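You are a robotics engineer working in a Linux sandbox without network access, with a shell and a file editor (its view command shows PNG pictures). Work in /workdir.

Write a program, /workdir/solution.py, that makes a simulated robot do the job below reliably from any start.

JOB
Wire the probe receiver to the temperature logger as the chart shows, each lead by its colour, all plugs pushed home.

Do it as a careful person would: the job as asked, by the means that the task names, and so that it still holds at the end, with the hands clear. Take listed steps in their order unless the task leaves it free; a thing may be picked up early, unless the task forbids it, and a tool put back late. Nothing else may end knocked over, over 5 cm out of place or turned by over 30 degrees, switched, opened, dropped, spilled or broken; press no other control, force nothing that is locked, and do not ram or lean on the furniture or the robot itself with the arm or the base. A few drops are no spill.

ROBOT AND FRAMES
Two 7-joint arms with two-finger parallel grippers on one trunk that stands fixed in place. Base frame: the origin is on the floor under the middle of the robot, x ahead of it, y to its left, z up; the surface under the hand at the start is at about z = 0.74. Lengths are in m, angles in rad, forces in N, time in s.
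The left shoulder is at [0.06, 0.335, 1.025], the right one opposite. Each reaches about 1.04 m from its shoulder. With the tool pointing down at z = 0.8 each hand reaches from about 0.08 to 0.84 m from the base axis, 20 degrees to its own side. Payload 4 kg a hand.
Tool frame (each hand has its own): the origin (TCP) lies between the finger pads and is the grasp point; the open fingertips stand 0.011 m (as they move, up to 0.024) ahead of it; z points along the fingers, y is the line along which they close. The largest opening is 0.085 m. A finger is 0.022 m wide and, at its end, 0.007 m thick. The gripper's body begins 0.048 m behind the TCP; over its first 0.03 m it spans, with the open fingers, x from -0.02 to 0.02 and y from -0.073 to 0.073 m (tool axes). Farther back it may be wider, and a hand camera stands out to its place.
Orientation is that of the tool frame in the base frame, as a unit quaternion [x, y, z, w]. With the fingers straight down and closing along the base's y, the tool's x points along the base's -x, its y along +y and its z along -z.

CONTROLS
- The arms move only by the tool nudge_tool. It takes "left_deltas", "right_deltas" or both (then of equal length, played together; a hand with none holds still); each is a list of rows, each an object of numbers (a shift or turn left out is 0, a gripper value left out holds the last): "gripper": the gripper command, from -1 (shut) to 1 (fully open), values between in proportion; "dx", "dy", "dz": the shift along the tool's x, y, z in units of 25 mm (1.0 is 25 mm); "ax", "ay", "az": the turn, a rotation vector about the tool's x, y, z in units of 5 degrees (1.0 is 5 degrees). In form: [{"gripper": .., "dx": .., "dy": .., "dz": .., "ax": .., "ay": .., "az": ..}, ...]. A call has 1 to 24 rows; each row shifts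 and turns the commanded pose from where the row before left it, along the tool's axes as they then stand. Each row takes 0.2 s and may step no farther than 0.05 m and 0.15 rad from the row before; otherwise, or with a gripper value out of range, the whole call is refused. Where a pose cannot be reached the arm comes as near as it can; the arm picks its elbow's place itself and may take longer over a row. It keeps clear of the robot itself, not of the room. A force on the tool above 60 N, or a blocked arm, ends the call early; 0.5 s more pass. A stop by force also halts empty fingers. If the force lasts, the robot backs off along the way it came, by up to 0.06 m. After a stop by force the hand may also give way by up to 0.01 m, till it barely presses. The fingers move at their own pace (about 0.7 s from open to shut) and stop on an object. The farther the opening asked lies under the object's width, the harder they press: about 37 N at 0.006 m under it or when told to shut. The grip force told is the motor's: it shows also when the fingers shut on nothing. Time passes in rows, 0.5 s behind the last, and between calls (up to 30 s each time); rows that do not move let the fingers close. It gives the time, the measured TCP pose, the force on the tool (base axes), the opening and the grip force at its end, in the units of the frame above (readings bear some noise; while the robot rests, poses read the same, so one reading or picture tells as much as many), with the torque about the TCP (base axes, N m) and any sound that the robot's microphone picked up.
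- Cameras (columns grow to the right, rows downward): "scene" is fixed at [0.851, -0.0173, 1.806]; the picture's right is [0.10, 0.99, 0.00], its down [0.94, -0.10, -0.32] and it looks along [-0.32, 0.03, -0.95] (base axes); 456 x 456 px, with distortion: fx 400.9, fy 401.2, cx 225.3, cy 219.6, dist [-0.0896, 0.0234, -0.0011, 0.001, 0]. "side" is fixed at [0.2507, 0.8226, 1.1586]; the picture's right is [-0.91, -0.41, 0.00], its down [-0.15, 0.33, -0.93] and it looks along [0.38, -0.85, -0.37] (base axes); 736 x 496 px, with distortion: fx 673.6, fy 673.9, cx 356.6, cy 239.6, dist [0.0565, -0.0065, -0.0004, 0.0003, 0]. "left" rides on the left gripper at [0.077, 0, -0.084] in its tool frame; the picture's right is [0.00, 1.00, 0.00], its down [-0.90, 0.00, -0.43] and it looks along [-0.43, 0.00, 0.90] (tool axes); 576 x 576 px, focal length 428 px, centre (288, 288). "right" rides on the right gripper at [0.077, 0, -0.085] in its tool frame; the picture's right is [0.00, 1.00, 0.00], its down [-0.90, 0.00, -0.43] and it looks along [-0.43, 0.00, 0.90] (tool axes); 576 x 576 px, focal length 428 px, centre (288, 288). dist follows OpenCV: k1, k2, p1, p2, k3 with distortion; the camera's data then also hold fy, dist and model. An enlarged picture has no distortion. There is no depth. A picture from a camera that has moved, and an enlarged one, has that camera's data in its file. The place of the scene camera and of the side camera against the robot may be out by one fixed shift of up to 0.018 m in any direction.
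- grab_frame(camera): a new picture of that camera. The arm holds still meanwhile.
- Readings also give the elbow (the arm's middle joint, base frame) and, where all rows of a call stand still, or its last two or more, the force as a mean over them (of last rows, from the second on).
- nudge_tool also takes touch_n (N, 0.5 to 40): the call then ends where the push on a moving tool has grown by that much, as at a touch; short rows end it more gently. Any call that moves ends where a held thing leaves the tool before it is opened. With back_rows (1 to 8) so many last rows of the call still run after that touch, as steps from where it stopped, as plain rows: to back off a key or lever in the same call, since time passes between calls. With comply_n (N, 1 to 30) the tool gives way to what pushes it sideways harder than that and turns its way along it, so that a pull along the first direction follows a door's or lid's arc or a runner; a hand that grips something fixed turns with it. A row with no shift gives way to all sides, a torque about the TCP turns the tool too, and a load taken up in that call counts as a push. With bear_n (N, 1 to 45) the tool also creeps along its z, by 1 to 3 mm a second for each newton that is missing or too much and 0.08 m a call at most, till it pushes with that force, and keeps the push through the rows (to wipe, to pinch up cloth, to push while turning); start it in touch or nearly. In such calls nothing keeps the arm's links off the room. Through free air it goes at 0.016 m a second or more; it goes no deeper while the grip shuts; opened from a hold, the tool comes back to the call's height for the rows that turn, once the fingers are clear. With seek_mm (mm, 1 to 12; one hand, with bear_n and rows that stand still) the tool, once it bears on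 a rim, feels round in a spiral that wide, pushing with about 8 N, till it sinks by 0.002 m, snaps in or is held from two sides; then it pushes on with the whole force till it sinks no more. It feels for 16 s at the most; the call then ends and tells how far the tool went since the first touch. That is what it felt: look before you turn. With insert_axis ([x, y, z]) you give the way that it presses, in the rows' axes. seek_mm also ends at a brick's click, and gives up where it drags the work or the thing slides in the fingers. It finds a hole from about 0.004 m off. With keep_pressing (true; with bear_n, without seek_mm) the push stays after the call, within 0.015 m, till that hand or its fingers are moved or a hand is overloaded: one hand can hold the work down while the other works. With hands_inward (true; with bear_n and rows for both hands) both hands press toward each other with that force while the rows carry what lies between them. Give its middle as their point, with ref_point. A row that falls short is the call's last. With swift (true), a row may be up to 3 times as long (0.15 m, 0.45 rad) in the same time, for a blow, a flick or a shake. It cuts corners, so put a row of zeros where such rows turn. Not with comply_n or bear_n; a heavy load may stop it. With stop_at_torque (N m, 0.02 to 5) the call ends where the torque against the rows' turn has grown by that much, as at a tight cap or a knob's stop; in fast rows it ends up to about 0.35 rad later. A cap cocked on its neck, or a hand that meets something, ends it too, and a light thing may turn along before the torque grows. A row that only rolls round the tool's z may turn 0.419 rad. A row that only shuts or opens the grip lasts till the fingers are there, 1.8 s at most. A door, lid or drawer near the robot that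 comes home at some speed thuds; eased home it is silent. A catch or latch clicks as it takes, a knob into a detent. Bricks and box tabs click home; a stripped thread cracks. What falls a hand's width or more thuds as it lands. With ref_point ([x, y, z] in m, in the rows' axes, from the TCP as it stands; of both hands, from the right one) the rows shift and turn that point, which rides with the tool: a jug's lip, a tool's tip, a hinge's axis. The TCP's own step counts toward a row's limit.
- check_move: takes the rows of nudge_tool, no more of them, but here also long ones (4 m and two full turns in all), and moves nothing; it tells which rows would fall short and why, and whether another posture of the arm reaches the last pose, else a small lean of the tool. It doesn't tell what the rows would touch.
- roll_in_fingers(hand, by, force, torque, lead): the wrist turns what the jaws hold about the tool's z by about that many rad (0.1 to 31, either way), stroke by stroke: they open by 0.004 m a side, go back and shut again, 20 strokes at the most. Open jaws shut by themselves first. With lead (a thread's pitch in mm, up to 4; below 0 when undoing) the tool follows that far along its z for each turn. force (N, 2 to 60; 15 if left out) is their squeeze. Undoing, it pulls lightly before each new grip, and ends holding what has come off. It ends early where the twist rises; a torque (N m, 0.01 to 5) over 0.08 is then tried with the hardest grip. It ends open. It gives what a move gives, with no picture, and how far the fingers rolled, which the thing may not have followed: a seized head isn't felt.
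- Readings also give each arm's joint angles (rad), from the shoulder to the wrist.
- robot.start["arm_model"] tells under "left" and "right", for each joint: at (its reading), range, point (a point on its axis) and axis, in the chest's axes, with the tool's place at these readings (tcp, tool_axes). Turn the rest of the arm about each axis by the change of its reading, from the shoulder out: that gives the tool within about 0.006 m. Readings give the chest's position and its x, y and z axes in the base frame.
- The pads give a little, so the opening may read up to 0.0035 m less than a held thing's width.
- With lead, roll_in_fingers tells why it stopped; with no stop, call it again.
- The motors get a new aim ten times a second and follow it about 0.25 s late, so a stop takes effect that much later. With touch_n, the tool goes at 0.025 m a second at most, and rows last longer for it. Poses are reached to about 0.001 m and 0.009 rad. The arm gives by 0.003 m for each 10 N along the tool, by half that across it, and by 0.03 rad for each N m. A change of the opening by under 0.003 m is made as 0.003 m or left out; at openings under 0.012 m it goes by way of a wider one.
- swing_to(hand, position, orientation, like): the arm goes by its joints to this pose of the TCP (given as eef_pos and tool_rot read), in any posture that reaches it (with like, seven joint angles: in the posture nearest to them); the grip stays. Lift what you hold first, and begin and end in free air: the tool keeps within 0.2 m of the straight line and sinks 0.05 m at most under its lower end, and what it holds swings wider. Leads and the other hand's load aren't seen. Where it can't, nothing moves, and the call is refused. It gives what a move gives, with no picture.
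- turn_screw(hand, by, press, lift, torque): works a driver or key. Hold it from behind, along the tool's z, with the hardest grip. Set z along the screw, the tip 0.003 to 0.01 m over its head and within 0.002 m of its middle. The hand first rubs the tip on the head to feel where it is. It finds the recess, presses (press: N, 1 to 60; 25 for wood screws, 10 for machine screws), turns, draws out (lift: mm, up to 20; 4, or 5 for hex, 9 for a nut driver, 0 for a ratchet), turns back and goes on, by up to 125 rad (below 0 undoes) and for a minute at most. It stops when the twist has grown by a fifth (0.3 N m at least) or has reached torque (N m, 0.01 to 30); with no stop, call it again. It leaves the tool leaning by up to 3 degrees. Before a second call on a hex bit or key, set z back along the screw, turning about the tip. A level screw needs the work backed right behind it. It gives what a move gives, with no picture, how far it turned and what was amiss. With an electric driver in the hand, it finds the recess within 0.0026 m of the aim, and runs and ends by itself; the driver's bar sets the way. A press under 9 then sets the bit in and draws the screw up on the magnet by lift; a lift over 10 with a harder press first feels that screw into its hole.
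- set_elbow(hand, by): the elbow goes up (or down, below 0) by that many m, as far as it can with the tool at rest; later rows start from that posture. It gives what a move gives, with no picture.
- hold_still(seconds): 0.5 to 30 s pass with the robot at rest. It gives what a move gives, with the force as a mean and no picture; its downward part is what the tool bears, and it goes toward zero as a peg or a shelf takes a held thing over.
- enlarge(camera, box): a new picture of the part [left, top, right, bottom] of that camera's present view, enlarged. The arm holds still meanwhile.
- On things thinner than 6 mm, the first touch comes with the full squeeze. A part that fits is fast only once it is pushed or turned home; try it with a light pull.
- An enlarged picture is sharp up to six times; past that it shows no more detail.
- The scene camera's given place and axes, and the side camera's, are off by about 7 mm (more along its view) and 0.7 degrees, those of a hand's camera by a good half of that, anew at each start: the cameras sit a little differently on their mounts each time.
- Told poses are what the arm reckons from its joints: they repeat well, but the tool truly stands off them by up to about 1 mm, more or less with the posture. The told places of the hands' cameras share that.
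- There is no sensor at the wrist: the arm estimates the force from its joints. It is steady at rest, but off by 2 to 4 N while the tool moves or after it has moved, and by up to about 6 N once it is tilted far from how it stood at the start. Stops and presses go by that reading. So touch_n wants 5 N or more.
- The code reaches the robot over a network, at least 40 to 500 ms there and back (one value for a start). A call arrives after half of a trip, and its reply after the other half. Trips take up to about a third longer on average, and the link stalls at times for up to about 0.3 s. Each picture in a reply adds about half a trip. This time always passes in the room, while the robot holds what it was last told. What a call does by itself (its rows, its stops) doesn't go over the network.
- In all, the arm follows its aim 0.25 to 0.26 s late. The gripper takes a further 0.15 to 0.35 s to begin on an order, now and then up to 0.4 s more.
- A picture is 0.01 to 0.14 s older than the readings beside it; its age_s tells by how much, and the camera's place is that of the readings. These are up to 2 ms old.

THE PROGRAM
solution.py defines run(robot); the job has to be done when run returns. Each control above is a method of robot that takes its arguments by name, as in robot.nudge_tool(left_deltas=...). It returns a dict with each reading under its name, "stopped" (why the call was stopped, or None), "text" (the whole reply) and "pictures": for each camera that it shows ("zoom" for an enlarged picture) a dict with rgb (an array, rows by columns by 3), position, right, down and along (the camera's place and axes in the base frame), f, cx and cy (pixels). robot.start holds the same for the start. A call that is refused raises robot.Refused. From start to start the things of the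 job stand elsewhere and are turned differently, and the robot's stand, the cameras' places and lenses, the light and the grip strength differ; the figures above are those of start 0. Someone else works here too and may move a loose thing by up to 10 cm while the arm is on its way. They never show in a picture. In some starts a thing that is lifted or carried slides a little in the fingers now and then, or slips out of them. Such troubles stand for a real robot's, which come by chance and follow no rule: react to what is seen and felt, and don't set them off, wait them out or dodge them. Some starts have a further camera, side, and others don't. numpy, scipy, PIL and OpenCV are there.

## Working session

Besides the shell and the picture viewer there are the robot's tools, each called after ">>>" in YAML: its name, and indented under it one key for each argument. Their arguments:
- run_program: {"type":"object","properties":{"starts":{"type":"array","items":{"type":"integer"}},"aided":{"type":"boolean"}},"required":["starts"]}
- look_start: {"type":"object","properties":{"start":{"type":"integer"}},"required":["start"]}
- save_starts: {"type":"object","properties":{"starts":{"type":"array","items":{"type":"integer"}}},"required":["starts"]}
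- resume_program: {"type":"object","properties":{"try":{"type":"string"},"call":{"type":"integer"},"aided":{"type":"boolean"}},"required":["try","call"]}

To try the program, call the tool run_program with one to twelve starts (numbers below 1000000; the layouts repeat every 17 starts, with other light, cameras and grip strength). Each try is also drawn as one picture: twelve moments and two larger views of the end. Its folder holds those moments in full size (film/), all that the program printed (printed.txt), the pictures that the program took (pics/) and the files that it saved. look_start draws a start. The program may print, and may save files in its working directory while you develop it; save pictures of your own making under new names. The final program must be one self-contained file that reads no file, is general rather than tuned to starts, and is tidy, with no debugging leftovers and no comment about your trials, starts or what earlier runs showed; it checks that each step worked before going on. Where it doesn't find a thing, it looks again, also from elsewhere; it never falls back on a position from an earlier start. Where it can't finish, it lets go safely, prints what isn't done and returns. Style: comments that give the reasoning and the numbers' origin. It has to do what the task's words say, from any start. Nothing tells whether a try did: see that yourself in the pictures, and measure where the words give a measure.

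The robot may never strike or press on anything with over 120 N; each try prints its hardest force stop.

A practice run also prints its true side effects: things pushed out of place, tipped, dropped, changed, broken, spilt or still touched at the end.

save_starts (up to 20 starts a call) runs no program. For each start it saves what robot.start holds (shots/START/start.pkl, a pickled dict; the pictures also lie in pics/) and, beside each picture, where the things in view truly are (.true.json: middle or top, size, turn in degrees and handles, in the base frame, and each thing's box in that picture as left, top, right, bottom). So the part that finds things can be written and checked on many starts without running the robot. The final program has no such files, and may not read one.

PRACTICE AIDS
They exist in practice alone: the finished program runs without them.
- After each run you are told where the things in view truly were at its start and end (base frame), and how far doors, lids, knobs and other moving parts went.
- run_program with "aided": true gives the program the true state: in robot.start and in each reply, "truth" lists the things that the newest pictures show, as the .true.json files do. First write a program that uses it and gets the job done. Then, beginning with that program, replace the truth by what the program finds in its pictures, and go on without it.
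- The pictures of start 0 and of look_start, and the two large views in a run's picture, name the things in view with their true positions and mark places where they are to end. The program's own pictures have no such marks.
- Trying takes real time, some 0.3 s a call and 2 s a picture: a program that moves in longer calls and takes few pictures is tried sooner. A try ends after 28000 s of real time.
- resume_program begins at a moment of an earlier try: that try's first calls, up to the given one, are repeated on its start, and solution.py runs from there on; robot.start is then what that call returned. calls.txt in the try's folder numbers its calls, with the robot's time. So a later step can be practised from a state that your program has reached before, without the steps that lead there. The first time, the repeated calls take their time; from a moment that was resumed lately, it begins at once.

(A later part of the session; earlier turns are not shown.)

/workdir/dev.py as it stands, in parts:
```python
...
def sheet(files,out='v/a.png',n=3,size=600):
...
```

```bash
cd /workdir && sed -n 420,580p src/n_job.py; cat build.sh sm.sh res.py at.py
```

```text
        for hand in HANDS:
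            self.measure_held(hand)
        if not all(map(fit_for_socket, self.held.values())):
            raise Trouble("a plug has slid in the fingers")
        # A plug that is home cannot be pulled out of the loose box again, so both pins go into their holes first.
        self.go({hand: [self.socket_pose(hand, 0.016)] for hand in HANDS}, step=0.012)
        if not all(self.enter(hand) for hand in HANDS):
            raise Trouble("a pin did not find its hole")

    def seat_plugs(self):
        arms = self.arms
        snapped = {hand: self.push_home(hand) for hand in HANDS}
        for hand in HANDS:
            self.confirm_home(hand, snapped[hand])
        away = {"left": [0, 0.06, 0.12], "right": [-0.04, -0.02, 0.13]}
        self.go({hand: [shifted(backed(arms.pose(hand), 0.02), 0.02 * UP), shifted(arms.pose(hand), away[hand])] for hand in HANDS}, step=0.025)
        self.go({"left": [(np.array([0.58, 0.25, 1.02]), tool_axes(70, 10))], "right": [(np.array([0.48, -0.22, 1.02]), tool_axes(120, 10))]})
        self.robot.grab_frame(camera="scene")  # DEV

    def regroup(self):
        """After something went wrong: takes held plugs clear of the boxes, and empty hands out of the way."""
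        arms = self.arms
        for hand in HANDS:
            arms.look(hand)  # DEV
        self.robot.grab_frame(camera="scene")  # DEV
        if len(self.held) == 2 and self.depth("right") > -0.1 and self.rows["logger"].clearance(arms.pose("right")[0], "logger") < 0.02:
            self.rise()
            self.carry_to_station()
        for hand in HANDS:
            if hand not in self.held:
                arms.grip([hand], 0.035)
                pose = backed(arms.pose(hand), 0.04)
                way_out = self.way_in(hand)[::-1]
                if np.linalg.norm((pose[0] - self.station)[:2]) < 0.15 and self.held:
                    path = [pose, shifted(pose, 0.04 * heading(yaw_of(pose[1])))] + way_out
                else:
                    up = shifted(pose, max(TABLE_Z + 0.24 - pose[0][2], 0) * UP)
                    path = [pose, up, (np.r_[way_out[1][0][:2], up[0][2]], way_out[1][1])]
                arms.move({hand: path}, step=0.025)

    def attempt(self, step, *arguments):
        """Tells whether a step worked."""
        try:
            step(*arguments)
            return True
        except (Trouble, self.robot.Refused) as trouble:
            log("TROUBLE", self.arms.reading["clock"], step.__name__, trouble)  # DEV
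            self.troubles = getattr(self, "troubles", 0) + 1  # DEV
            if self.troubles > 12:  # DEV
                raise SystemExit("too many troubles")  # DEV
            return False

    def next_step(self):
        poor = [hand for hand in self.held if not fit_for_socket(self.held[hand])]
        if not self.held:
            return self.pick,
        if len(self.held) == 1:
            return self.take_hanging, OTHER[next(iter(self.held))]
        return (self.put_down, poor[0]) if poor else (self.set_in,)

    def let_go(self):
        if self.held:
            self.attempt(self.lay_down)
        self.held = {}
        self.attempt(self.regroup)

    def wire(self, colour):
        self.colour, self.tried = colour, []
        failed = None
        for _ in range(24):
            self.save()  # DEV
            step = self.next_step()
            if not self.attempt(*step):
                self.attempt(self.regroup)
                if step == failed:
                    self.let_go()
                failed = step
            elif step == (self.set_in,):
                if not self.attempt(self.seat_plugs):
                    self.held = {}
                    self.attempt(self.regroup)
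                return
            else:
                failed = None
        self.let_go()

    def inspect(self):
        """Looks over the sockets from the robot's side, and notes each plug that is seen to be home."""
        self.park(HANDS)
        self.track([self.arms.look(hand) for hand in HANDS])
        middle = sum(row.centre for row in self.rows.values()) / 2
        aside = eye_pose(middle - [0.05, 0.15, 0], 100, 0, 0.36)
        self.go({"right": [aside]})
        for y, yaw in ((-0.06, 180), (0.06, 180), (0, 150), (0, 200)):
            self.go({"right": [eye_pose(middle + [0, y, 0], yaw, 20, 0.32)]})
            view = self.arms.look("right")
            for colour, box in list(self.missing):
                socket = self.rows[box].sockets[self.wiring[colour][box]]
                plug = fit_seated(view, socket, colour)
                log("FINAL", colour, box, "gap %.1f score %.2f" % (1000 * (plug.centre[2] - BODY[2] - socket[2]), plug.score))  # DEV
                if plug.score > 0.65 and plug.centre[2] - BODY[2] - socket[2] < 0.0025:
                    self.missing.remove((colour, box))
            if not self.missing:
                break
        self.go({"right": [aside]})

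    def run(self):
        shifts = ([0, 0, 0], [-0.04, 0.04, 0], [0.04, -0.04, 0], [-0.04, -0.04, 0], [0.06, 0.06, 0])
        if not self.restore():  # DEV
          if not any(self.attempt(self.survey, np.array(shift)) for shift in shifts):
            self.attempt(self.park, HANDS)
            print("Not done: no lead is wired, as the sockets or the chart could not be made out.")
            return
        for colour in sorted(self.wiring, key=lambda c: -self.wiring[c]["receiver"]):
            if colour in self.done:  # DEV
                continue  # DEV
            log("=====", colour, self.arms.reading["clock"])  # DEV
            self.wire(colour)
            self.done.append(colour)  # DEV
        self.save()  # DEV
        self.missing = [(colour, box) for colour in self.wiring for box in self.rows]
        self.attempt(self.inspect)
        self.attempt(self.park, HANDS)
        for colour, box in self.missing:
            print(f"Not done: the {colour} plug is not seen home in the {box}.")
        if not self.missing:
            print("All leads are wired as the chart shows.")

    def save(self):  # DEV
        import pickle  # DEV
        state = dict(rows={b: (*r.centre, r.yaw) for b, r in self.rows.items()}, wiring=self.wiring, prints=self.prints, station=getattr(self, "station", None), done=self.done,  # DEV
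                     held={h: (p.centre, p.axes, p.score) for h, p in self.held.items()}, cameras={h: (c.gain, c.mount) for h, c in self.arms.cameras.items()})  # DEV
        pickle.dump(state, open("state_%.1f.pkl" % self.arms.reading["clock"], "wb"))  # DEV
        log("STATE", "%.1f" % self.arms.reading["clock"], list(self.held))  # DEV

    def restore(self):  # DEV
        import pickle  # DEV
        if self.robot.start["clock"] == 0:  # DEV
            return False  # DEV
        state = pickle.loads(RESUME)  # DEV
        self.rows = {b: Row(*v) for b, v in state["rows"].items()}  # DEV
        self.wiring, self.prints, self.station, self.done = state["wiring"], state["prints"], state["station"], state["done"]  # DEV
        self.held = {h: Plug(*v) for h, v in state["held"].items()}  # DEV
        for h, (gain, mount) in state["cameras"].items():  # DEV
            self.arms.cameras[h].gain, self.arms.cameras[h].mount = gain, mount  # DEV
        log("ROWS", [(r.centre.tolist(), float(r.yaw)) for r in self.rows.values()], "MOUNT", [c.mount.tolist() for c in self.arms.cameras.values()], "GAIN", [c.gain.tolist() for c in self.arms.cameras.values()])  # DEV
        return True  # DEV


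def run(robot):
    if robot.start["clock"] > 0:  # DEV
        robot.start["pictures"] = {h: {"rgb": np.ones((576, 576, 3))} for h in HANDS}  # DEV
    try:  # DEV
        Job(robot).run()
    except SystemExit as e:  # DEV
        log("EXIT", e)  # DEV
        print("EXIT", e)  # DEV
#!/bin/sh
cd /workdir && cat src/*.py > solution.py && python -m py_compile solution.py
#!/bin/sh
# short summary of runs
for d in "$@"; do echo "## $d $(tail -1 runs/$d/calls.txt) | $(tr '\n' ' ' < runs/$d/printed.txt | cut -c1-200)"
grep -E "^====|TROUBLE|EXIT|NOTE|False" runs/$d/trace.txt | grep -v "\['stops so far: [0-9]*'\]" | sed 's/, approached as far as the arm can//; s/ (1 is at the shoulder)//; s/; the commanded pose is now the measured one//' | cut -c1-${W:-150} | awk '/^=====/{printf "%s@%d ",$2,$3;n=1;next}{if(n)print "";n=0;print}END{if(n)print ""}' | head -${N:-14}
echo "  snaps: $(grep SNAP runs/$d/trace.txt | awk '{printf "%s ", ($1=="PUSH")?$2:"E"}') grip $(grep -m1 SNAP runs/$d/trace.txt | sed 's/.*grip //;s/SNAP//') gaps: $(grep ^SEATED runs/$d/trace.txt | awk '{print $4}' | sort -n | sed -n '1p;$p' | tr '\n' ' ') minscore $(grep ^SEATED runs/$d/trace.txt | awk '{print $6}' | sort | head -1) enters $(grep -c ^ENTER runs/$d/trace.txt)"
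done
# usage: res.py RUN CLOCK -> builds solution.py with that state, prints the call number
import sys,os
run,clock=sys.argv[1],float(sys.argv[2])
os.system('./build.sh')
b=open(f'runs/{run}/state_{clock:.1f}.pkl','rb').read()
open('solution.py','a').write(f'\nRESUME = {b!r}\n')
L=[l.split() for l in open(f'runs/{run}/calls.txt')]
print([(l[0],l[1],l[3]) for l in L if abs(float(l[1])-clock)<0.3])
# usage: at.py RUN T0 T1 [n] [size] [filter] -> sheet of the pictures taken between those times
import sys,glob,os
from dev import *
run,t0,t1=sys.argv[1],float(sys.argv[2]),float(sys.argv[3])
calls=[l.split() for l in open(f'runs/{run}/calls.txt')]
times=[float(c[1]) for c in calls if c[3] in('grab_frame','enlarge')]
fs=[f for f in sorted(glob.glob(f'runs/{run}/pics/*.png'),key=lambda f:int(os.path.basename(f).split('_')[0])) if not os.path.basename(f).startswith('000')]
fs=fs[len(fs)-len(times):]
sel=[(f,t) for f,t in zip(fs,times) if t0<=t<=t1 and (len(sys.argv)<7 or any(k in f for k in sys.argv[6].split(',')))]
print([(os.path.basename(f),t) for f,t in sel])
sheet([f for f,t in sel],n=int(sys.argv[4]) if len(sys.argv)>4 else 4,size=int(sys.argv[5]) if len(sys.argv)>5 else 450)
```

```bash
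cd /workdir && cat src/d_plugs.py src/b_sockets.py
```

```text
# ---------------------------------------------------------------- colours

# Hue of each lead and the tolerance round it, in degrees; the warm ones lie close together.
HUES = {"red": (2, 10), "orange": (20, 9), "yellow": (44, 10),
        "green": (130, 25), "blue": (221, 18), "purple": (271, 20)}


def likeness(rgb, colour):
    """0 to 1 for each pixel: how much it looks like that lead's plastic."""
    rgb = np.asarray(rgb, np.float32)
    hue, saturation, value = cv2.cvtColor(rgb.reshape(-1, 1, 3), cv2.COLOR_RGB2HSV).reshape(-1, 3).T
    vivid = np.clip((saturation * value / (value + 12) - 0.18) / 0.17, 0, 1)
    if colour == "white":
        like = (1 - vivid) * np.clip((value - 35) / 25, 0, 1)
    elif colour is None:
        like = vivid
    else:
        like = vivid * np.clip(3 - 2.5 * abs(wrap(hue - HUES[colour][0])) / HUES[colour][1], 0, 1)
    return like.reshape(rgb.shape[:-1])


# ---------------------------------------------------------------- plugs

# A plug along its axis, from the body's middle: half sizes of the body, and (place, radius) of the ends
# of the black boot and of the pin.
BODY = np.array([0.007, 0.007, 0.014])
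ROUNDING = 0.003
BOOT = np.array([[-0.014, 0.0045], [-0.022, 0.003]])
PIN = np.array([[0.014, 0.00175], [0.028, 0.00175]])


class Plug:
    """The middle of a plug's body and its axes; the third axis points along the pin."""

    def __init__(self, centre, axes, score=0.0):
        self.centre, self.axes, self.score = np.asarray(centre, float), axes, score

    @classmethod
    def along(cls, centre, axis, face):
        axis = unit(axis)
        face = unit(face - axis * (face @ axis))
        return cls(centre, np.column_stack([face, np.cross(axis, face), axis]))

    @property
    def axis(self):
        return self.axes[:, 2]

    @property
    def tip(self):
        return self.centre + PIN[1, 0] * self.axis

    def into(self, pose):
        return Plug(pose[1].T @ (self.centre - pose[0]), pose[1].T @ self.axes, self.score)

    def out_of(self, pose):
        return Plug(pose[0] + pose[1] @ self.centre, pose[1] @ self.axes, self.score)


def plug_skeleton():
    """Points on the lines that the plug's outline keeps a radius from: place, line, side, radius, part."""
    e, inner, rows = np.eye(3), BODY - ROUNDING, []
    for k in range(3):
        for i in (-1, 1):
            for j in (-1, 1):
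                side = i * e[k - 1] + j * e[k - 2]
                part, count = ("side", 7) if k == 2 else ("end", 4)
                rows += [((side + t * e[k]) * inner, e[k], side, ROUNDING, part) for t in np.linspace(-0.9, 0.9, count)]
    for part, ends, shares in (("boot", BOOT, (0.25, 0.45, 0.65, 0.85)), ("pin", PIN, (0.15, 0.35, 0.55, 0.75))):
        for t in shares:
            place, radius = ends[0] + t * (ends[1] - ends[0])
            rows += [(place * e[2], sign * e[2], 0 * e[2], radius, part) for sign in (-1, 1)]
    return [np.array(column) for column in zip(*rows)]


SKELETON = plug_skeleton()


def outline(eye):
    """The visible outline for a camera at `eye` in the plug's frame: points, outward normals and parts."""
    place, line, side, radius, part = SKELETON
    normal = np.cross(line, place - eye)
    normal /= np.linalg.norm(normal, axis=1, keepdims=True)
    normal *= np.where((normal * side).sum(1) < 0, -1, 1)[:, None]
    keep = (normal * side).min(1) > -1e-9
    point, normal, part = (place + radius[:, None] * normal)[keep], normal[keep], part[keep]
    # The body's round corners, the pin's tip, and the boot's foot where it shows against the body.
    toward, across = unit([eye[0], eye[1], 0]), unit([-eye[1], eye[0], 0])
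    lengthwise = np.cross(unit(eye), across)
    angles = np.radians([30, 60, 120, 150, 210, 240, 300, 330])[:, None]
    fan = np.cos(angles) * across + np.sin(angles) * lengthwise
    extras = [(np.sign(n) * (BODY - ROUNDING) + ROUNDING * n, n, "end") for n in fan]
    extras += [((PIN[1, 0] - 0.0002) * UP + 0.0005 * lengthwise, lengthwise, "tip")]
    if eye[2] < -BODY[2]:
        extras += [(BOOT[0, 0] * UP + BOOT[0, 1] * unit(toward + s * across), lengthwise, "boot") for s in (-0.4, 0, 0.4)]
    point, normal, part = (np.concatenate([old, new]) for old, new in zip((point, normal, part), zip(*extras)))
    # The body hides what lies behind it, and the pin or boot that points at the camera hides some of its edge.
    spans = np.sort([(s * (BODY - 1e-4) - point) / (eye - point + 1e-12) for s in (-1, 1)], 0)
    hidden = (spans[0].max(1) < spans[1].min(1)) & (spans[1].min(1) > 0)
    girth = np.where(point[:, 2] > 0, PIN[0, 1], BOOT[0, 1]) + 0.0003
    covered = (abs(point @ across) < girth) & (point[:, 2] * np.sign(eye[2]) > 0) & (abs(eye[2]) > BODY[2])
    # An end's edge that is seen nearly along its length tells nothing.
    keep = np.where(np.isin(part, ("side", "end")), ~covered, ~hidden) & ((part != "end") | (abs(normal[:, 2]) > 0.25))
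    return point[keep], normal[keep], part[keep]


def edge_profiles(view, plug, colour, reach):
    """How strong an edge of the right kind lies at each offset across each point of the outline."""
    point, normal, part = outline(plug.axes.T @ (view.position - plug.centre))
    point, normal = point @ plug.axes.T, normal @ plug.axes.T
    pixel = np.linalg.norm(plug.centre - view.position) / view.K[0, 0]
    step = max(pixel / 2, reach / 14)
    # The colours on the two sides are taken 0.7 mm off, clear of the sheen on the round edges.
    count, off = int(np.ceil(reach / step)), max(4, int(0.0007 / step))
    offsets = step * np.arange(-count - off, count + off + 1)
    along = np.cross(normal, unit(plug.centre - view.position))
    lines = plug.centre + point[:, None] + offsets[:, None] * normal[:, None]
    along *= np.where(part == "side", 0.0009, 0.0003)[:, None]
    pixels = view.project(lines + np.array([-1, 0, 1])[:, None, None, None] * along[:, None])
    image, grain = view.smoothed(step / pixel)
    rgb = sample(image, pixels).mean(0)
    like = likeness(rgb, colour)

    def at(values, shift):
        return values[:, off + shift:off + shift + 2 * count + 1]

    inner, outer = at(rgb, -off).max(-1), at(rgb, off).max(-1)
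    jump = np.square(at(rgb, 2) - at(rgb, -2)).sum(-1)
    edge = np.sqrt(np.maximum(jump - (1.3 * grain) ** 2, 0)) / (np.maximum(inner, outer) + 25)
    fits = at(like, -off) * (1 if colour == "white" else 1 - 0.9 * at(like, off))
    black = np.clip(2.6 - 3 * inner / (outer + 1), 0, 1)
    edge *= np.select([np.isin(part, ("side", "end"))[:, None], part[:, None] == "boot"], [fits, black], 1.0)
    inside = ((pixels[1, :, count + off] > 2) & (pixels[1, :, count + off] < view.size - 3)).all(1)
    return point, normal, part, offsets[off:-off], edge * inside[:, None], pixel


COARSE, FINE = (3, 2.2, 1.6, 1.2, 0.9, 0.7, 0.5, 0.4), (1.6, 1.2, 0.9, 0.7, 0.5, 0.4, 0.3, 0.25, 0.2)
FREE = dict(side=1, end=1, boot=1, pin=0.4, tip=2)
GRIPPED = dict(FREE, side=0, tip=4)
SEATED = dict(FREE, pin=0, tip=0)


def fit_plug(views, guess, colour, shifts, turns, reaches=COARSE, parts=FREE):
    """Pulls the plug's outline onto the edges in the views, in ever narrower bands (mm).

    Each row of `shifts` and `turns` is a direction divided by how far the guess may be off along or about it.
    Each view may see the plug 0.4 mm aside, as an arm stands a little off its readings. The score is the
    share of the outline that ends on an edge.
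    """
    centre, axes, slack = guess.centre, guess.axes, np.zeros((len(views), 3))
    prior = block_diag(shifts.T @ shifts, turns.T @ turns, np.eye(slack.size) / (0.0004 if views[1:] else 1e-6) ** 2)
    for reach in np.array(reaches) / 1000:
        matrix = prior.copy()
        vector = prior @ np.r_[guess.centre - centre, rotvec(guess.axes @ axes.T), -slack.ravel()]
        for k, view in enumerate(views):
            point, normal, part, offsets, edge, pixel = edge_profiles(view, Plug(centre + slack[k], axes), colour, 2 * reach)
            width = max(reach, pixel)
            pull = edge ** 3 * np.exp(-0.5 * (offsets / width) ** 2) + 1e-12
            offset = pull @ offsets / pull.sum(1)
            strength = pull.max(1) ** (1 / 3)
            weight = strength ** 2 / (strength ** 2 + FAINT ** 2) / (1 + (2 * offset / width) ** 2)
            weight *= np.array([parts[name] for name in part]) / max(0.4 * width, 0.5 * pixel) ** 2
            slope = np.column_stack([normal, np.cross(point, normal)] + [normal * (j == k) for j in range(len(views))])
            matrix += slope.T @ (weight[:, None] * slope)
            vector += slope.T @ (weight * offset)
        change = np.linalg.solve(matrix, vector)
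        centre, axes, slack = centre + change[:3], turn(change[3:6]) @ axes, slack + change[6:].reshape(-1, 3)
    shares = []
    for view, aside in zip(views, slack):
        *_, part, _, edge, _ = edge_profiles(view, Plug(centre + aside, axes), colour, 0.0002)
        share = edge.max(1) ** 2 / (edge.max(1) ** 2 + FAINT ** 2)
        shares.append(np.average(share, weights=[parts[name] for name in part]))
    plug = Plug(centre, axes, float(np.mean(shares)))
    plug.slack = slack  # DEV
    return plug


FAINT = 0.08  # a relative step in colour that is just clear of the pictures' grain


def plug_spots(flat, seen, colour, step, angles, boot_at):
    """Likely plugs in a picture to scale, the best first: (pixel, direction of the pin in the picture).

    A plug is a smooth patch of its colour between two long edges, with the black boot at one end. The edges
    matter most for the white one, which in the shade is as grey as the table.
    """
    like, value = likeness(flat, colour) * seen, flat.max(-1)
    near = np.ones((3, 3), np.uint8)
    dx, dy = (cv2.Sobel(flat, -1, *order) / (4 * (cv2.dilate(value, near) + 25))[..., None] for order in ((1, 0), (0, 1)))
    half = int(0.026 / step)
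    rows, columns = step * np.mgrid[-half:half + 1, -half:half + 1]

    def mean(image, mask):
        return cv2.filter2D(image.astype(np.float32), -1, (mask / mask.sum()).astype(np.float32))

    scores, directions = [], np.column_stack([np.cos(np.radians(angles)), np.sin(np.radians(angles))])
    for c, s in directions:
        along, across = c * columns + s * rows, c * rows - s * columns
        body, boot = abs(along) < 0.6 * boot_at, (abs(along + boot_at) < 0.003) & (abs(across) < 0.0025)
        edge = np.square(np.float32(c) * dy - np.float32(s) * dx).sum(-1)
        edge = edge / (edge + max(FAINT ** 2, 9 * np.median(edge[seen])))
        sides = [mean(cv2.dilate(edge, near), body & (abs(across - offset) < 0.001)) for offset in (-0.0078, 0.0078)]
        core = body & (abs(across) < 0.0045)
        dark = np.clip(1.6 - 2 * mean(value, boot) / (mean(value, core) + 1), 0, 1)
        flanks = mean(like, body & (abs(abs(across) - 0.0125) < 0.002)) * (colour != "white")
        scores.append(mean(like * (1 - 0.5 * edge), core) * (0.5 * sum(sides) + np.minimum(*sides) + 1.5 * dark - flanks) / 3.5)
    best = np.argmax(scores, 0)
    return [(peak, directions[best[peak[1], peak[0]]])
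            for peak in peaks(np.max(scores, 0).astype(np.float32), 0.25, 2 * int(0.008 / step) + 1)[:10]]


def fit_lying(view, guess, colour):
    """A plug that lies on one of its faces, on the table or propped a little by a cord."""
    shifts = np.diag(1 / np.array([0.005, 0.005, 0.001]))
    turns = np.array([UP / 0.2, guess.axis / 0.05, np.cross(UP, guess.axis) / 0.04])
    return fit_plug([view], guess, colour, shifts, turns)


def lying_plugs(view, colour, low, high):
    """The plugs of that colour that lie in a rectangle of the table."""
    plan = Plan(low, high, TABLE_Z + 0.010, 0.0015)
    plugs = []
    for pixel, (c, s) in plug_spots(*plan.draw(view, view.smoothed(0.7)[0]), colour, plan.step, np.arange(0, 360, 15), 0.019):
        guess = Plug.along(plan.place(pixel) - 0.003 * UP, c * plan.across + s * plan.down, UP)
        plugs.append(fit_lying(view, guess, colour))
    return sorted(plugs, key=lambda plug: -plug.score)


def hanging_guesses(view, colour, expected):
    """Poses, each fitted to this one view, for a plug that hangs pin down within 0.06 m of the expected place."""
    ray = unit(expected - view.position)
    across, step = unit(np.cross(ray, UP)), 0.001
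    down = np.cross(ray, across)
    corner = expected - 0.085 * (across + down)
    image, _ = view.smoothed(0.6 * step * view.K[0, 0] / np.linalg.norm(expected - view.position))
    flat, seen = view.flatten(corner, step * across, step * down, (171, 171), image)
    seen[:25] = seen[-25:] = seen[:, :25] = seen[:, -25:] = False
    guesses = []
    for pixel, (c, s) in plug_spots(flat, seen, colour, step, np.arange(50, 131, 10), 0.0165)[:3]:
        spot = corner + step * (pixel[0] * across + pixel[1] * down)
        axis = c * abs(down[2]) * across - s * UP
        for scale in (0.9, 1.0, 1.1):
            for roll in (0, 30, 60):
                guess = Plug.along(view.position + scale * (spot - view.position), axis, heading(azimuth(ray) + roll))
                guesses.append(fit_plug([view], guess, colour, np.eye(3) / 0.015, np.eye(3) / 0.25))
    return sorted((plug for plug in guesses if np.linalg.norm(plug.centre - expected) < 0.06), key=lambda plug: -plug.score)


def fit_hanging(views, guess, colour):
    """The best fit to all the views, from starts spread along the first view's ray and round the plug's axis."""
    ray = unit(guess.centre - views[0].position)
    starts = [Plug.along(guess.centre + depth * ray, unit(guess.axis - UP), heading(roll))
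              for depth in (-0.016, -0.008, 0, 0.008, 0.016) for roll in (0, 30, 60)]
    fits = [fit_plug(views, start, colour, np.eye(3) / 0.02, np.eye(3) / 0.3, (4, 3, 2.2, 1.6, 1.2, 0.9)) for start in starts]
    best = max(fits, key=lambda plug: plug.score)
    starts = [Plug(best.centre, best.axes @ turn(np.radians(roll) * UP)) for roll in (0, 22, 45, 68)]
    fits = [fit_plug(views, start, colour, np.eye(3) / 0.02, np.eye(3) / 0.3, FINE) for start in starts]
    return max(fits, key=lambda plug: plug.score)


def fit_held(view, pose, guess, colour):
    """A plug between the pads, in the tool's frame: it can only have slid or turned in the pads' plane."""
    shifts = (pose[1] / [0.006, 0.0007, 0.006]).T
    turns = (pose[1] / [0.03, 0.2, 0.03]).T
    fits = []
    for slide in (-0.005, 0, 0.005):
        for tilt in (-0.2, 0, 0.2):
            start = Plug(guess.centre + slide * guess.axis, turn([0, tilt, 0]) @ guess.axes).out_of(pose)
            fits.append(fit_plug([view], start, colour, shifts, turns, (3, 2.2) + FINE, GRIPPED))
    return max(fits, key=lambda plug: plug.score).into(pose)


def fit_seated(view, socket, colour):
    """A plug that stands in that socket: only its depth and its turn about the pin are open."""
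    shifts = np.diag(1 / np.array([0.0007, 0.0007, 0.005]))
    turns = np.diag(1 / np.array([0.02, 0.02, 0.4]))
    starts = [Plug.along(socket + (BODY[2] + gap) * UP, -UP, heading(roll)) for gap in (0, 0.005) for roll in (0, 30, 60)]
    fits = [fit_plug([view], start, colour, shifts, turns, (2.2,) + FINE, SEATED) for start in starts]
    return max(fits, key=lambda plug: plug.score)


# ---------------------------------------------------------------- sockets

# The corners of each box's top, as (ahead, left) from the middle of its row of sockets.
OUTLINE = {"receiver": np.array([[-0.043, -0.143], [0.050, 0.143]]),
           "logger": np.array([[-0.071, -0.143], [0.022, 0.143]])}
PRINT_STEP = 0.0015  # fine enough for the labels' strokes
Ring = namedtuple("Ring", "box view pixel place")


def fit_ring(image, centre, radius, sign):
    """Fits a circle to the rim of a socket's ring; None if too little of it is there."""
    angles = np.linspace(0, 2 * np.pi, 48, endpoint=False)
    spokes = np.column_stack([np.cos(angles), np.sin(angles)])
    radii = radius * np.linspace(0.72, 1.28, 29)
    for _ in range(2):
        profile = sample(image, centre + spokes[:, None] * radii[:, None])
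        step = sign * (profile[:, :-2] - profile[:, 2:])
        weight = np.maximum(step - 0.5 * step.max(1, keepdims=True), 0) + 1e-9
        rim = centre + spokes * ((weight @ radii[1:-1]) / weight.sum(1))[:, None]
        clear = step.max(1) > 0.3 * np.median(step.max(1))
        good = clear
        for limit in (0.15, 0.08, 0.05):
            if good.sum() < 30:
                return None
            a = np.column_stack([2 * rim, np.ones(len(rim))])
            x, y, c = np.linalg.lstsq(a[good], (rim[good] ** 2).sum(1), rcond=None)[0]
            centre, found = np.array([x, y]), np.sqrt(c + x * x + y * y)
            good = clear & (abs(np.linalg.norm(rim - centre, axis=1) - found) < limit * radius)
    return (centre, found) if good.sum() >= 32 and abs(found / radius - 1) < 0.14 else None


def find_rings(view, low, high, z):
    """Free sockets in a rectangle: a grey ring, lighter than the logger and darker than the receiver."""
    plan = Plan(low, high, z, 0.0007)
    flat, seen = plan.draw(view)
    image = cv2.GaussianBlur(grey(flat), (0, 0), 0.7)
    radius = RING_RADIUS / plan.step
    half = int(1.25 * radius)
    r = np.hypot(*np.mgrid[-half:half + 1, -half:half + 1]) / radius
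    inside = cv2.erode(seen.astype(np.uint8), np.ones((2 * half + 1,) * 2, np.uint8))[half:-half, half:-half]
    rings = []
    for box, sign, around in (("logger", 1, 0.3), ("receiver", -1, 1.9)):
        template = np.where(r < 0.22, 0.3, np.where(r < 1, 1.0, around)).astype(np.float32)
        score = cv2.matchTemplate(image, cv2.GaussianBlur(template, (0, 0), 1.0), cv2.TM_CCOEFF_NORMED)
        for peak in peaks(score * inside, 0.55, int(2 * radius))[:20]:
            ring = fit_ring(image, peak + float(half), radius, sign)
            if ring is None:
                continue
            patch = cv2.getRectSubPix(image, (2 * half + 1,) * 2, tuple(ring[0]))
            face, rim = np.median(patch[(r > 0.45) & (r < 0.8)]), np.median(patch[(r > 1.1) & (r < 1.25)])
            if sign * (face - rim) > 0.15 * max(face, rim) and abs(patch[r < 0.25] / face - 1).max() > 0.07:
                place = plan.place(ring[0])
                rings.append(Ring(box, view, view.project(place), place))
    return rings


class Row:
    """A box's row of sockets, counted from the robot's left; `yaw` points across it, away from the robot."""

    def __init__(self, x, y, z, yaw):
        self.centre, self.yaw = np.array([x, y, z]), yaw
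        self.ahead, self.left = heading(yaw), heading(yaw + 90)
        self.sockets = self.centre + PITCH * ((SOCKETS - 1) / 2 - np.arange(SOCKETS))[:, None] * self.left

    def nearest(self, place):
        gaps = np.linalg.norm(self.sockets[:, :2] - place[:2], axis=1)
        return int(gaps.argmin()), gaps.min()

    def local(self, place):
        """A place as (ahead, left, up) from the row's middle."""
        return np.array([self.ahead, self.left, UP]) @ (place - self.centre)

    def clearance(self, place, box):
        """How far a place lies outside the box's outline, seen from above."""
        low, high = OUTLINE[box]
        local = self.local(place)[:2]
        return np.linalg.norm(np.maximum(np.maximum(low - local, local - high), 0))


def whole_row(rings):
    """The row through the most rings, provided that both its end sockets are among them."""
    best, most = None, SOCKETS - 2
    for a in rings:
        for b in rings:
            span = a.place - b.place
            if span[1] > 0 and abs(np.linalg.norm(span) - PITCH * (SOCKETS - 1)) < 0.4 * PITCH:
                row = Row(*(a.place + b.place) / 2, azimuth(span) - 90)
                count = len({k for k, gap in (row.nearest(ring.place) for ring in rings) if gap < 0.008})
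                if count > most:
                    best, most = row, count
    return best


def adjust(rings, rows, cameras):
    """Fits the rows and the cameras' mounting errors to all sightings of the rings; gives the new rows."""
    rings = [(ring, *rows[ring.box].nearest(ring.place)) for ring in rings]
    rings = [(ring, k) for ring, k, gap in rings if gap < 0.4 * PITCH]
    views = {ring.view for ring, _ in rings}
    count = 6 * len(cameras)

    def apply(x):
        for camera, mount in zip(cameras, x[:count].reshape(-1, 6)):
            camera.mount = mount.copy()
        for view in views:
            view.correct()
        return {box: Row(*values) for box, values in zip(rows, x[count:].reshape(-1, 4))}

    def misses(x):
        fitted = apply(x)
        pixels = [ring.view.project(fitted[ring.box].sockets[k]) - ring.pixel for ring, k in rings]
        # A ring is placed to half a pixel; a mount is off by about 4 mm and 0.4 degrees.
        return np.r_[np.ravel(pixels) / 0.5, x[:count] / np.tile([0.004] * 3 + [0.007] * 3, len(cameras))]

    first = np.concatenate([camera.mount for camera in cameras] + [[*r.centre, r.yaw] for r in rows.values()])
    return apply(least_squares(misses, first, loss="soft_l1", x_scale="jac").x)


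def top_print(view, row, box, margin=0.0):
    """The print on a box's top and a margin round it, freed of the lighting; 0 where the view does not reach."""
    low, high = OUTLINE[box] + [[-margin], [margin]]
    corner = row.centre + high[0] * row.ahead + high[1] * row.left
    size = tuple(int(round(length / PRINT_STEP)) for length in (high - low)[::-1])
    flat, seen = view.flatten(corner, -PRINT_STEP * row.left, -PRINT_STEP * row.ahead, size, view.smoothed(0.7)[0])
    image = np.log(grey(flat) + 10)
    detail = np.clip(image - cv2.GaussianBlur(image, (0, 0), 3), -0.2, 0.2)
    return detail * cv2.erode(seen.astype(np.uint8), np.ones((9, 9), np.uint8))


def track_box(views, row, box, known_print):
    """Where a box now stands, by its print, which still tells when plugs fill the sockets: (row, match)."""
    # First over the 0.1 m by which someone may have moved it, then finely.
    for margin, turns in ((0.135, np.arange(-45, 46, 3)), (0.009, np.arange(-2, 2.1, 0.5))):
        fits = []
        for turned in (Row(*row.centre, row.yaw + change) for change in turns):
            image = sum(top_print(view, turned, box, margin) for view in views)
            _, match, _, pixel = cv2.minMaxLoc(cv2.matchTemplate(image + 1e-3, known_print, cv2.TM_CCORR_NORMED))
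            left, ahead = margin - PRINT_STEP * np.array(pixel)
            fits.append((Row(*turned.centre + ahead * turned.ahead + left * turned.left, turned.yaw), match))
        row, match = max(fits, key=lambda fit: fit[1])
    return row, match
```

View /workdir/start0/pics/000_scene.png

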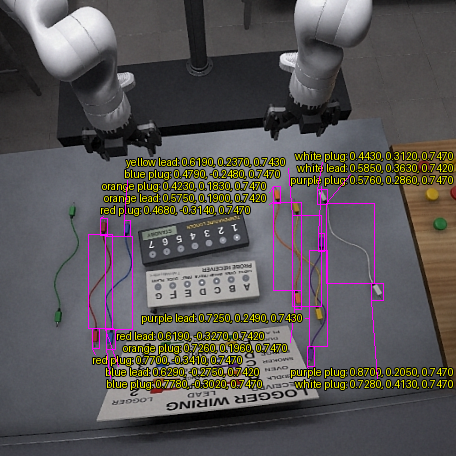

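```bash
cd /workdir && ls runs | tail -12; ls runs/022_start108 runs/022_start108/film | head -40 | tr '\n' ' '; cat dev.py; cat kin0.py | head -60; N=6 ./sm.sh 022_start7 022_start105 022_start108
```

```text
017_start7
018_start0
019_start0
020_start0
021_start0
021_start7
022_start103
022_start105
022_start106
022_start108
022_start110
022_start7
runs/022_start108: calls.txt film film.png pics printed.txt solution.py state_1018.6.pkl state_103.0.pkl state_137.8.pkl state_145.2.pkl state_173.7.pkl state_220.8.pkl state_237.1.pkl state_273.8.pkl state_281.1.pkl state_306.1.pkl state_353.2.pkl state_368.6.pkl state_408.8.pkl state_415.8.pkl state_441.2.pkl state_483.1.pkl state_501.2.pkl state_533.0.pkl state_540.2.pkl state_568.2.pkl state_612.4.pkl state_627.0.pkl state_665.6.pkl state_672.8.pkl state_697.9.pkl state_734.9.pkl state_750.3.pkl state_786.2.pkl state_793.5.pkl state_818.2.pkl state_88.1.pkl state_886.2.pkl state_908.7.pkl import json,cv2,numpy as np,pickle,glob
def load(path):
    d=json.load(open(path.replace('.png','.json')))
    d={k:(np.array(v,float) if isinstance(v,list) else v) for k,v in d.items()}
    d['rgb']=cv2.imread(path)[:,:,::-1].copy()
    return d
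def ray(p,u,v):
    d=p['right']*(u-p['cx'])/p['f']+p['down']*(v-p['cy'])/p['f']+p['along']
    return d/np.linalg.norm(d)
def tri(obs):
    A=np.zeros((3,3));b=np.zeros(3)
    for p,u,v in obs:
        d=ray(p,u,v);M=np.eye(3)-np.outer(d,d);A+=M;b+=M@p['position']
    return np.linalg.solve(A,b)
def onz(p,u,v,z):
    d=ray(p,u,v);return p['position']+d*(z-p['position'][2])/d[2]
def sheet(files,out='v/a.png',n=3,size=600):
    ims=[]
    for f in files:
        im=cv2.imread(f) if isinstance(f,str) else f
        h,w=im.shape[:2];s=size/max(h,w)
        im=cv2.resize(im,None,fx=s,fy=s,interpolation=cv2.INTER_AREA if s<1 else cv2.INTER_CUBIC)
        c=np.zeros((size,size,3),np.uint8);c[:im.shape[0],:im.shape[1]]=im[:size,:size]
        if isinstance(f,str): cv2.putText(c,f.split('/')[-1][:-4],(5,18),0,0.55,(0,255,255),1,cv2.LINE_AA)
        ims.append(c)
    while len(ims)%n: ims.append(ims[0]*0)
    cv2.imwrite(out,np.vstack([np.hstack(ims[i:i+n]) for i in range(0,len(ims),n)]))
def srcs(*names):
    import os
    return ''.join(open('src/'+f).read() for f in sorted(os.listdir('src')) if f[0] in names)
def overlay(view,plug,outline,half=0.04,size=400):
    c=view.project(plug.centre);r=half*view.K[0,0]/np.linalg.norm(plug.centre-view.position);s=size/2/r
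    M=np.array([[s,0,size/2-s*c[0]],[0,s,size/2-s*c[1]]])
    im=cv2.warpAffine(np.ascontiguousarray(view.rgb[:,:,::-1]),M,(size,size),flags=cv2.INTER_CUBIC).clip(0,255)
    im=(255*(im/255)**0.7).astype(np.uint8)
    P,N,part=outline(plug.axes.T@(view.position-plug.centre))
    for p,k in zip(view.project(plug.centre+P@plug.axes.T),part):
        q=M@np.r_[p,1];cv2.circle(im,tuple((q*16).astype(int)),20,dict(side=(0,255,0),end=(255,255,0),tip=(0,0,255),boot=(0,255,255),pin=(255,0,255))[k],-1,cv2.LINE_AA,4)
    cv2.putText(im,'%.2f'%plug.score,(4,16),0,0.5,(0,255,255),1,cv2.LINE_AA)
    return im
def cams(run,Camera):
    import re
    t=open(f'runs/{run}/trace.txt').read();m=eval(re.search(r'MOUNT (.*)',t).group(1));C={}
    for h,x in zip(('left','right'),m):
        C[h]=Camera(load(f'runs/{run}/pics/000_{h}.png'));C[h].mount=np.array(x)
    return C
from lib0 import *
def rotm(a,t):
    K=np.array([[0,-a[2],a[1]],[a[2],0,-a[0]],[-a[1],a[0],0]])
    return np.eye(3)+np.sin(t)*K+(1-np.cos(t))*K@K
class Arm:
    def __init__(s,start,h):
        m=start['arm_model'][h]; c=np.array(start['chest position'])
        s.q0=np.array(m['at']);s.lim=np.array(m['range'])
        s.pt=np.array(m['point'])+c;s.ax=np.array([unit(a) for a in m['axis']])
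        s.tcp=np.array(m['tcp'])+c;s.R=np.array(m['tool_axes']).T
    def fk(s,q):
        R=np.eye(3);t=np.zeros(3);P=[];A=[]
        for i in range(7):
            P.append(R@s.pt[i]+t);A.append(R@s.ax[i])
            Q=rotm(s.ax[i],q[i]-s.q0[i]);t=t+R@(s.pt[i]-Q@s.pt[i]);R=R@Q
        return R@s.tcp+t,R@s.R,np.array(P),np.array(A)
    def ik(s,p,R,q,pref=None,n=80):
        q=np.array(q,float)
        for k in range(n):
            t,Q,P,A=s.fk(q)
            e=np.r_[p-t,0.3*Rot.from_matrix(R@Q.T).as_rotvec()]
            J=np.vstack([np.cross(A,t-P).T,0.3*A.T])
            Ji=J.T@np.linalg.inv(J@J.T+1e-4*np.eye(6))
            d=Ji@e
            if pref is not None and k<n-15: d+=(np.eye(7)-Ji@J)@(pref-q)*0.3
            d*=min(1,0.3/max(abs(d).max(),1e-9))
            q=np.clip(q+d,s.lim[:,0],s.lim[:,1])
            if abs(d).max()<1e-4: break
        return q,np.linalg.norm(e)
## 022_start7 586 1062.9 s enlarge | EXIT too many troubles 
green@49 
   NOTE 171.2 ['stops so far: 1', 'stopped in row 7 (left hand): the arm was blocked']
TROUBLE 171.2 seat_plugs a move was stopped
   NOTE 176.1 ['stops so far: 2', 'stopped in row 7 (left hand): the arm was blocked']
yellow@179 
   NOTE 182.3 ['stops so far: 3', 'stopped in row 9 (left hand): the arm was blocked']
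  snaps: 13 28 39 18 23  grip 40.7   gaps: -0.5 5.5  minscore 0.13 enters 8
## 022_start105 661 1189.8 s nudge_tool | EXIT too many troubles 
green@52 yellow@180 white@305 
SEATED right gap 0.4 score 0.98 [-0.2 -0.1 14.4] False
blue@453 
   NOTE 572.0 ['stops so far: 1', 'stopped in row 7 (left hand): the arm was blocked']
TROUBLE 572.0 seat_plugs a move was stopped
   NOTE 576.9 ['stops so far: 2', 'stopped in row 8 (left hand): the arm was blocked']
  snaps: 23 18 23 18 E 18 18 18 23 18  grip 38.2   gaps: -0.3 0.4  minscore 0.65 enters 12
## 022_start108 562 1039.2 s nudge_tool | All leads are wired as the chart shows. 
TROUBLE 49.3 survey the chart cannot be read
green@88 yellow@220 white@353 blue@483 purple@612 orange@734 
SEATED right gap 9.1 score 0.97 [-0.3 -0.7 23.1] False
red@886 
  snaps: 28 28 28 28 23 18 23 23 18 13 23 39 23 23  grip 37.7   gaps: -0.8 9.1  minscore 0.94 enters 14
```

```bash
cd /workdir && ls runs/022_start108/film runs/021_start0/film | tr '\n' ' '; python - <<'E'
from dev import *
import glob,os
out=[]
for run in ('021_start0','022_start108','022_start110'):
    fs=sorted(glob.glob(f'runs/{run}/pics/*_right.png'),key=lambda f:int(os.path.basename(f).split('_')[0]))
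    fl=sorted(glob.glob(f'runs/{run}/pics/*_scene.png'),key=lambda f:int(os.path.basename(f).split('_')[0]))
    out.append(fs[-1])
sheet(out,n=3,size=520)
E
grep -E "LYING 0" runs/021_start0/trace.txt | cut -c1-100 | head -20
```

```text
runs/021_start0/film: 00_0s.png 01_40s.png 02_87s.png 03_131s.png 04_196s.png 05_270s.png 06_400s.png 07_511s.png 08_620s.png 09_685s.png 10_811s.png 11_887s.png  runs/022_start108/film: 00_0s.png 01_55s.png 02_98s.png 03_154s.png 04_234s.png 05_322s.png 06_466s.png 07_591s.png 08_701s.png 09_839s.png 10_914s.png 11_1039s.png LYING 0.13 green [ 0.7073 -0.4384  0.747 ] [ 0.9923 -0.1232 -0.008 ] tilt 89.5 roll 58 score 0.97 No
LYING 0.00 green [ 0.412  -0.4044  0.747 ] [-0.9941  0.1008 -0.0402] tilt 87.7 roll 85 score 0.94 No
LYING 0.01 yellow [0.4688 0.2313 0.7468] [-0.9973 -0.0654 -0.0343] tilt 88.0 roll 36 score 0.96 None
LYING 0.16 yellow [0.7691 0.2454 0.7467] [ 0.9969  0.0789 -0.0018] tilt 89.9 roll 3 score 0.96 None
LYING 0.14 white [0.7244 0.4132 0.7467] [ 0.9348  0.3552 -0.0045] tilt 89.7 roll 23 score 0.97 None
LYING 0.00 white [0.4436 0.3133 0.7468] [-0.9467 -0.3214 -0.0217] tilt 88.8 roll 4 score 0.96 None
LYING 0.89 white [0.5457 0.104  0.7471] [ 0.9691  0.2467 -0.0021] tilt 89.9 roll 32 score 0.57 None
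LYING 0.83 white [0.4442 0.0115 0.7469] [0.7648 0.644  0.0189] tilt 91.1 roll 0 score 0.51 None
LYING 0.85 white [ 0.597  -0.0449  0.7469] [-0.0332 -0.9986  0.0411] tilt 92.4 roll 19 score 0.63 No
LYING 0.02 blue [ 0.4808 -0.2477  0.747 ] [-0.9836  0.1732 -0.051 ] tilt 87.1 roll 54 score 0.97 Non
LYING 0.06 purple [0.5663 0.2792 0.747 ] [-0.3091  0.9509 -0.0174] tilt 89.0 roll 22 score 0.94 None
LYING 0.00 orange [0.425  0.1829 0.747 ] [-0.9977 -0.0583 -0.034 ] tilt 88.1 roll 27 score 0.95 None
LYING 0.01 red [ 0.4698 -0.3131  0.747 ] [-0.9953  0.0842 -0.048 ] tilt 87.2 roll 1 score 0.97 None
LYING 0.16 red [ 0.7659 -0.339   0.747 ] [ 0.9959 -0.0903 -0.0065] tilt 89.6 roll 65 score 0.96 None
```

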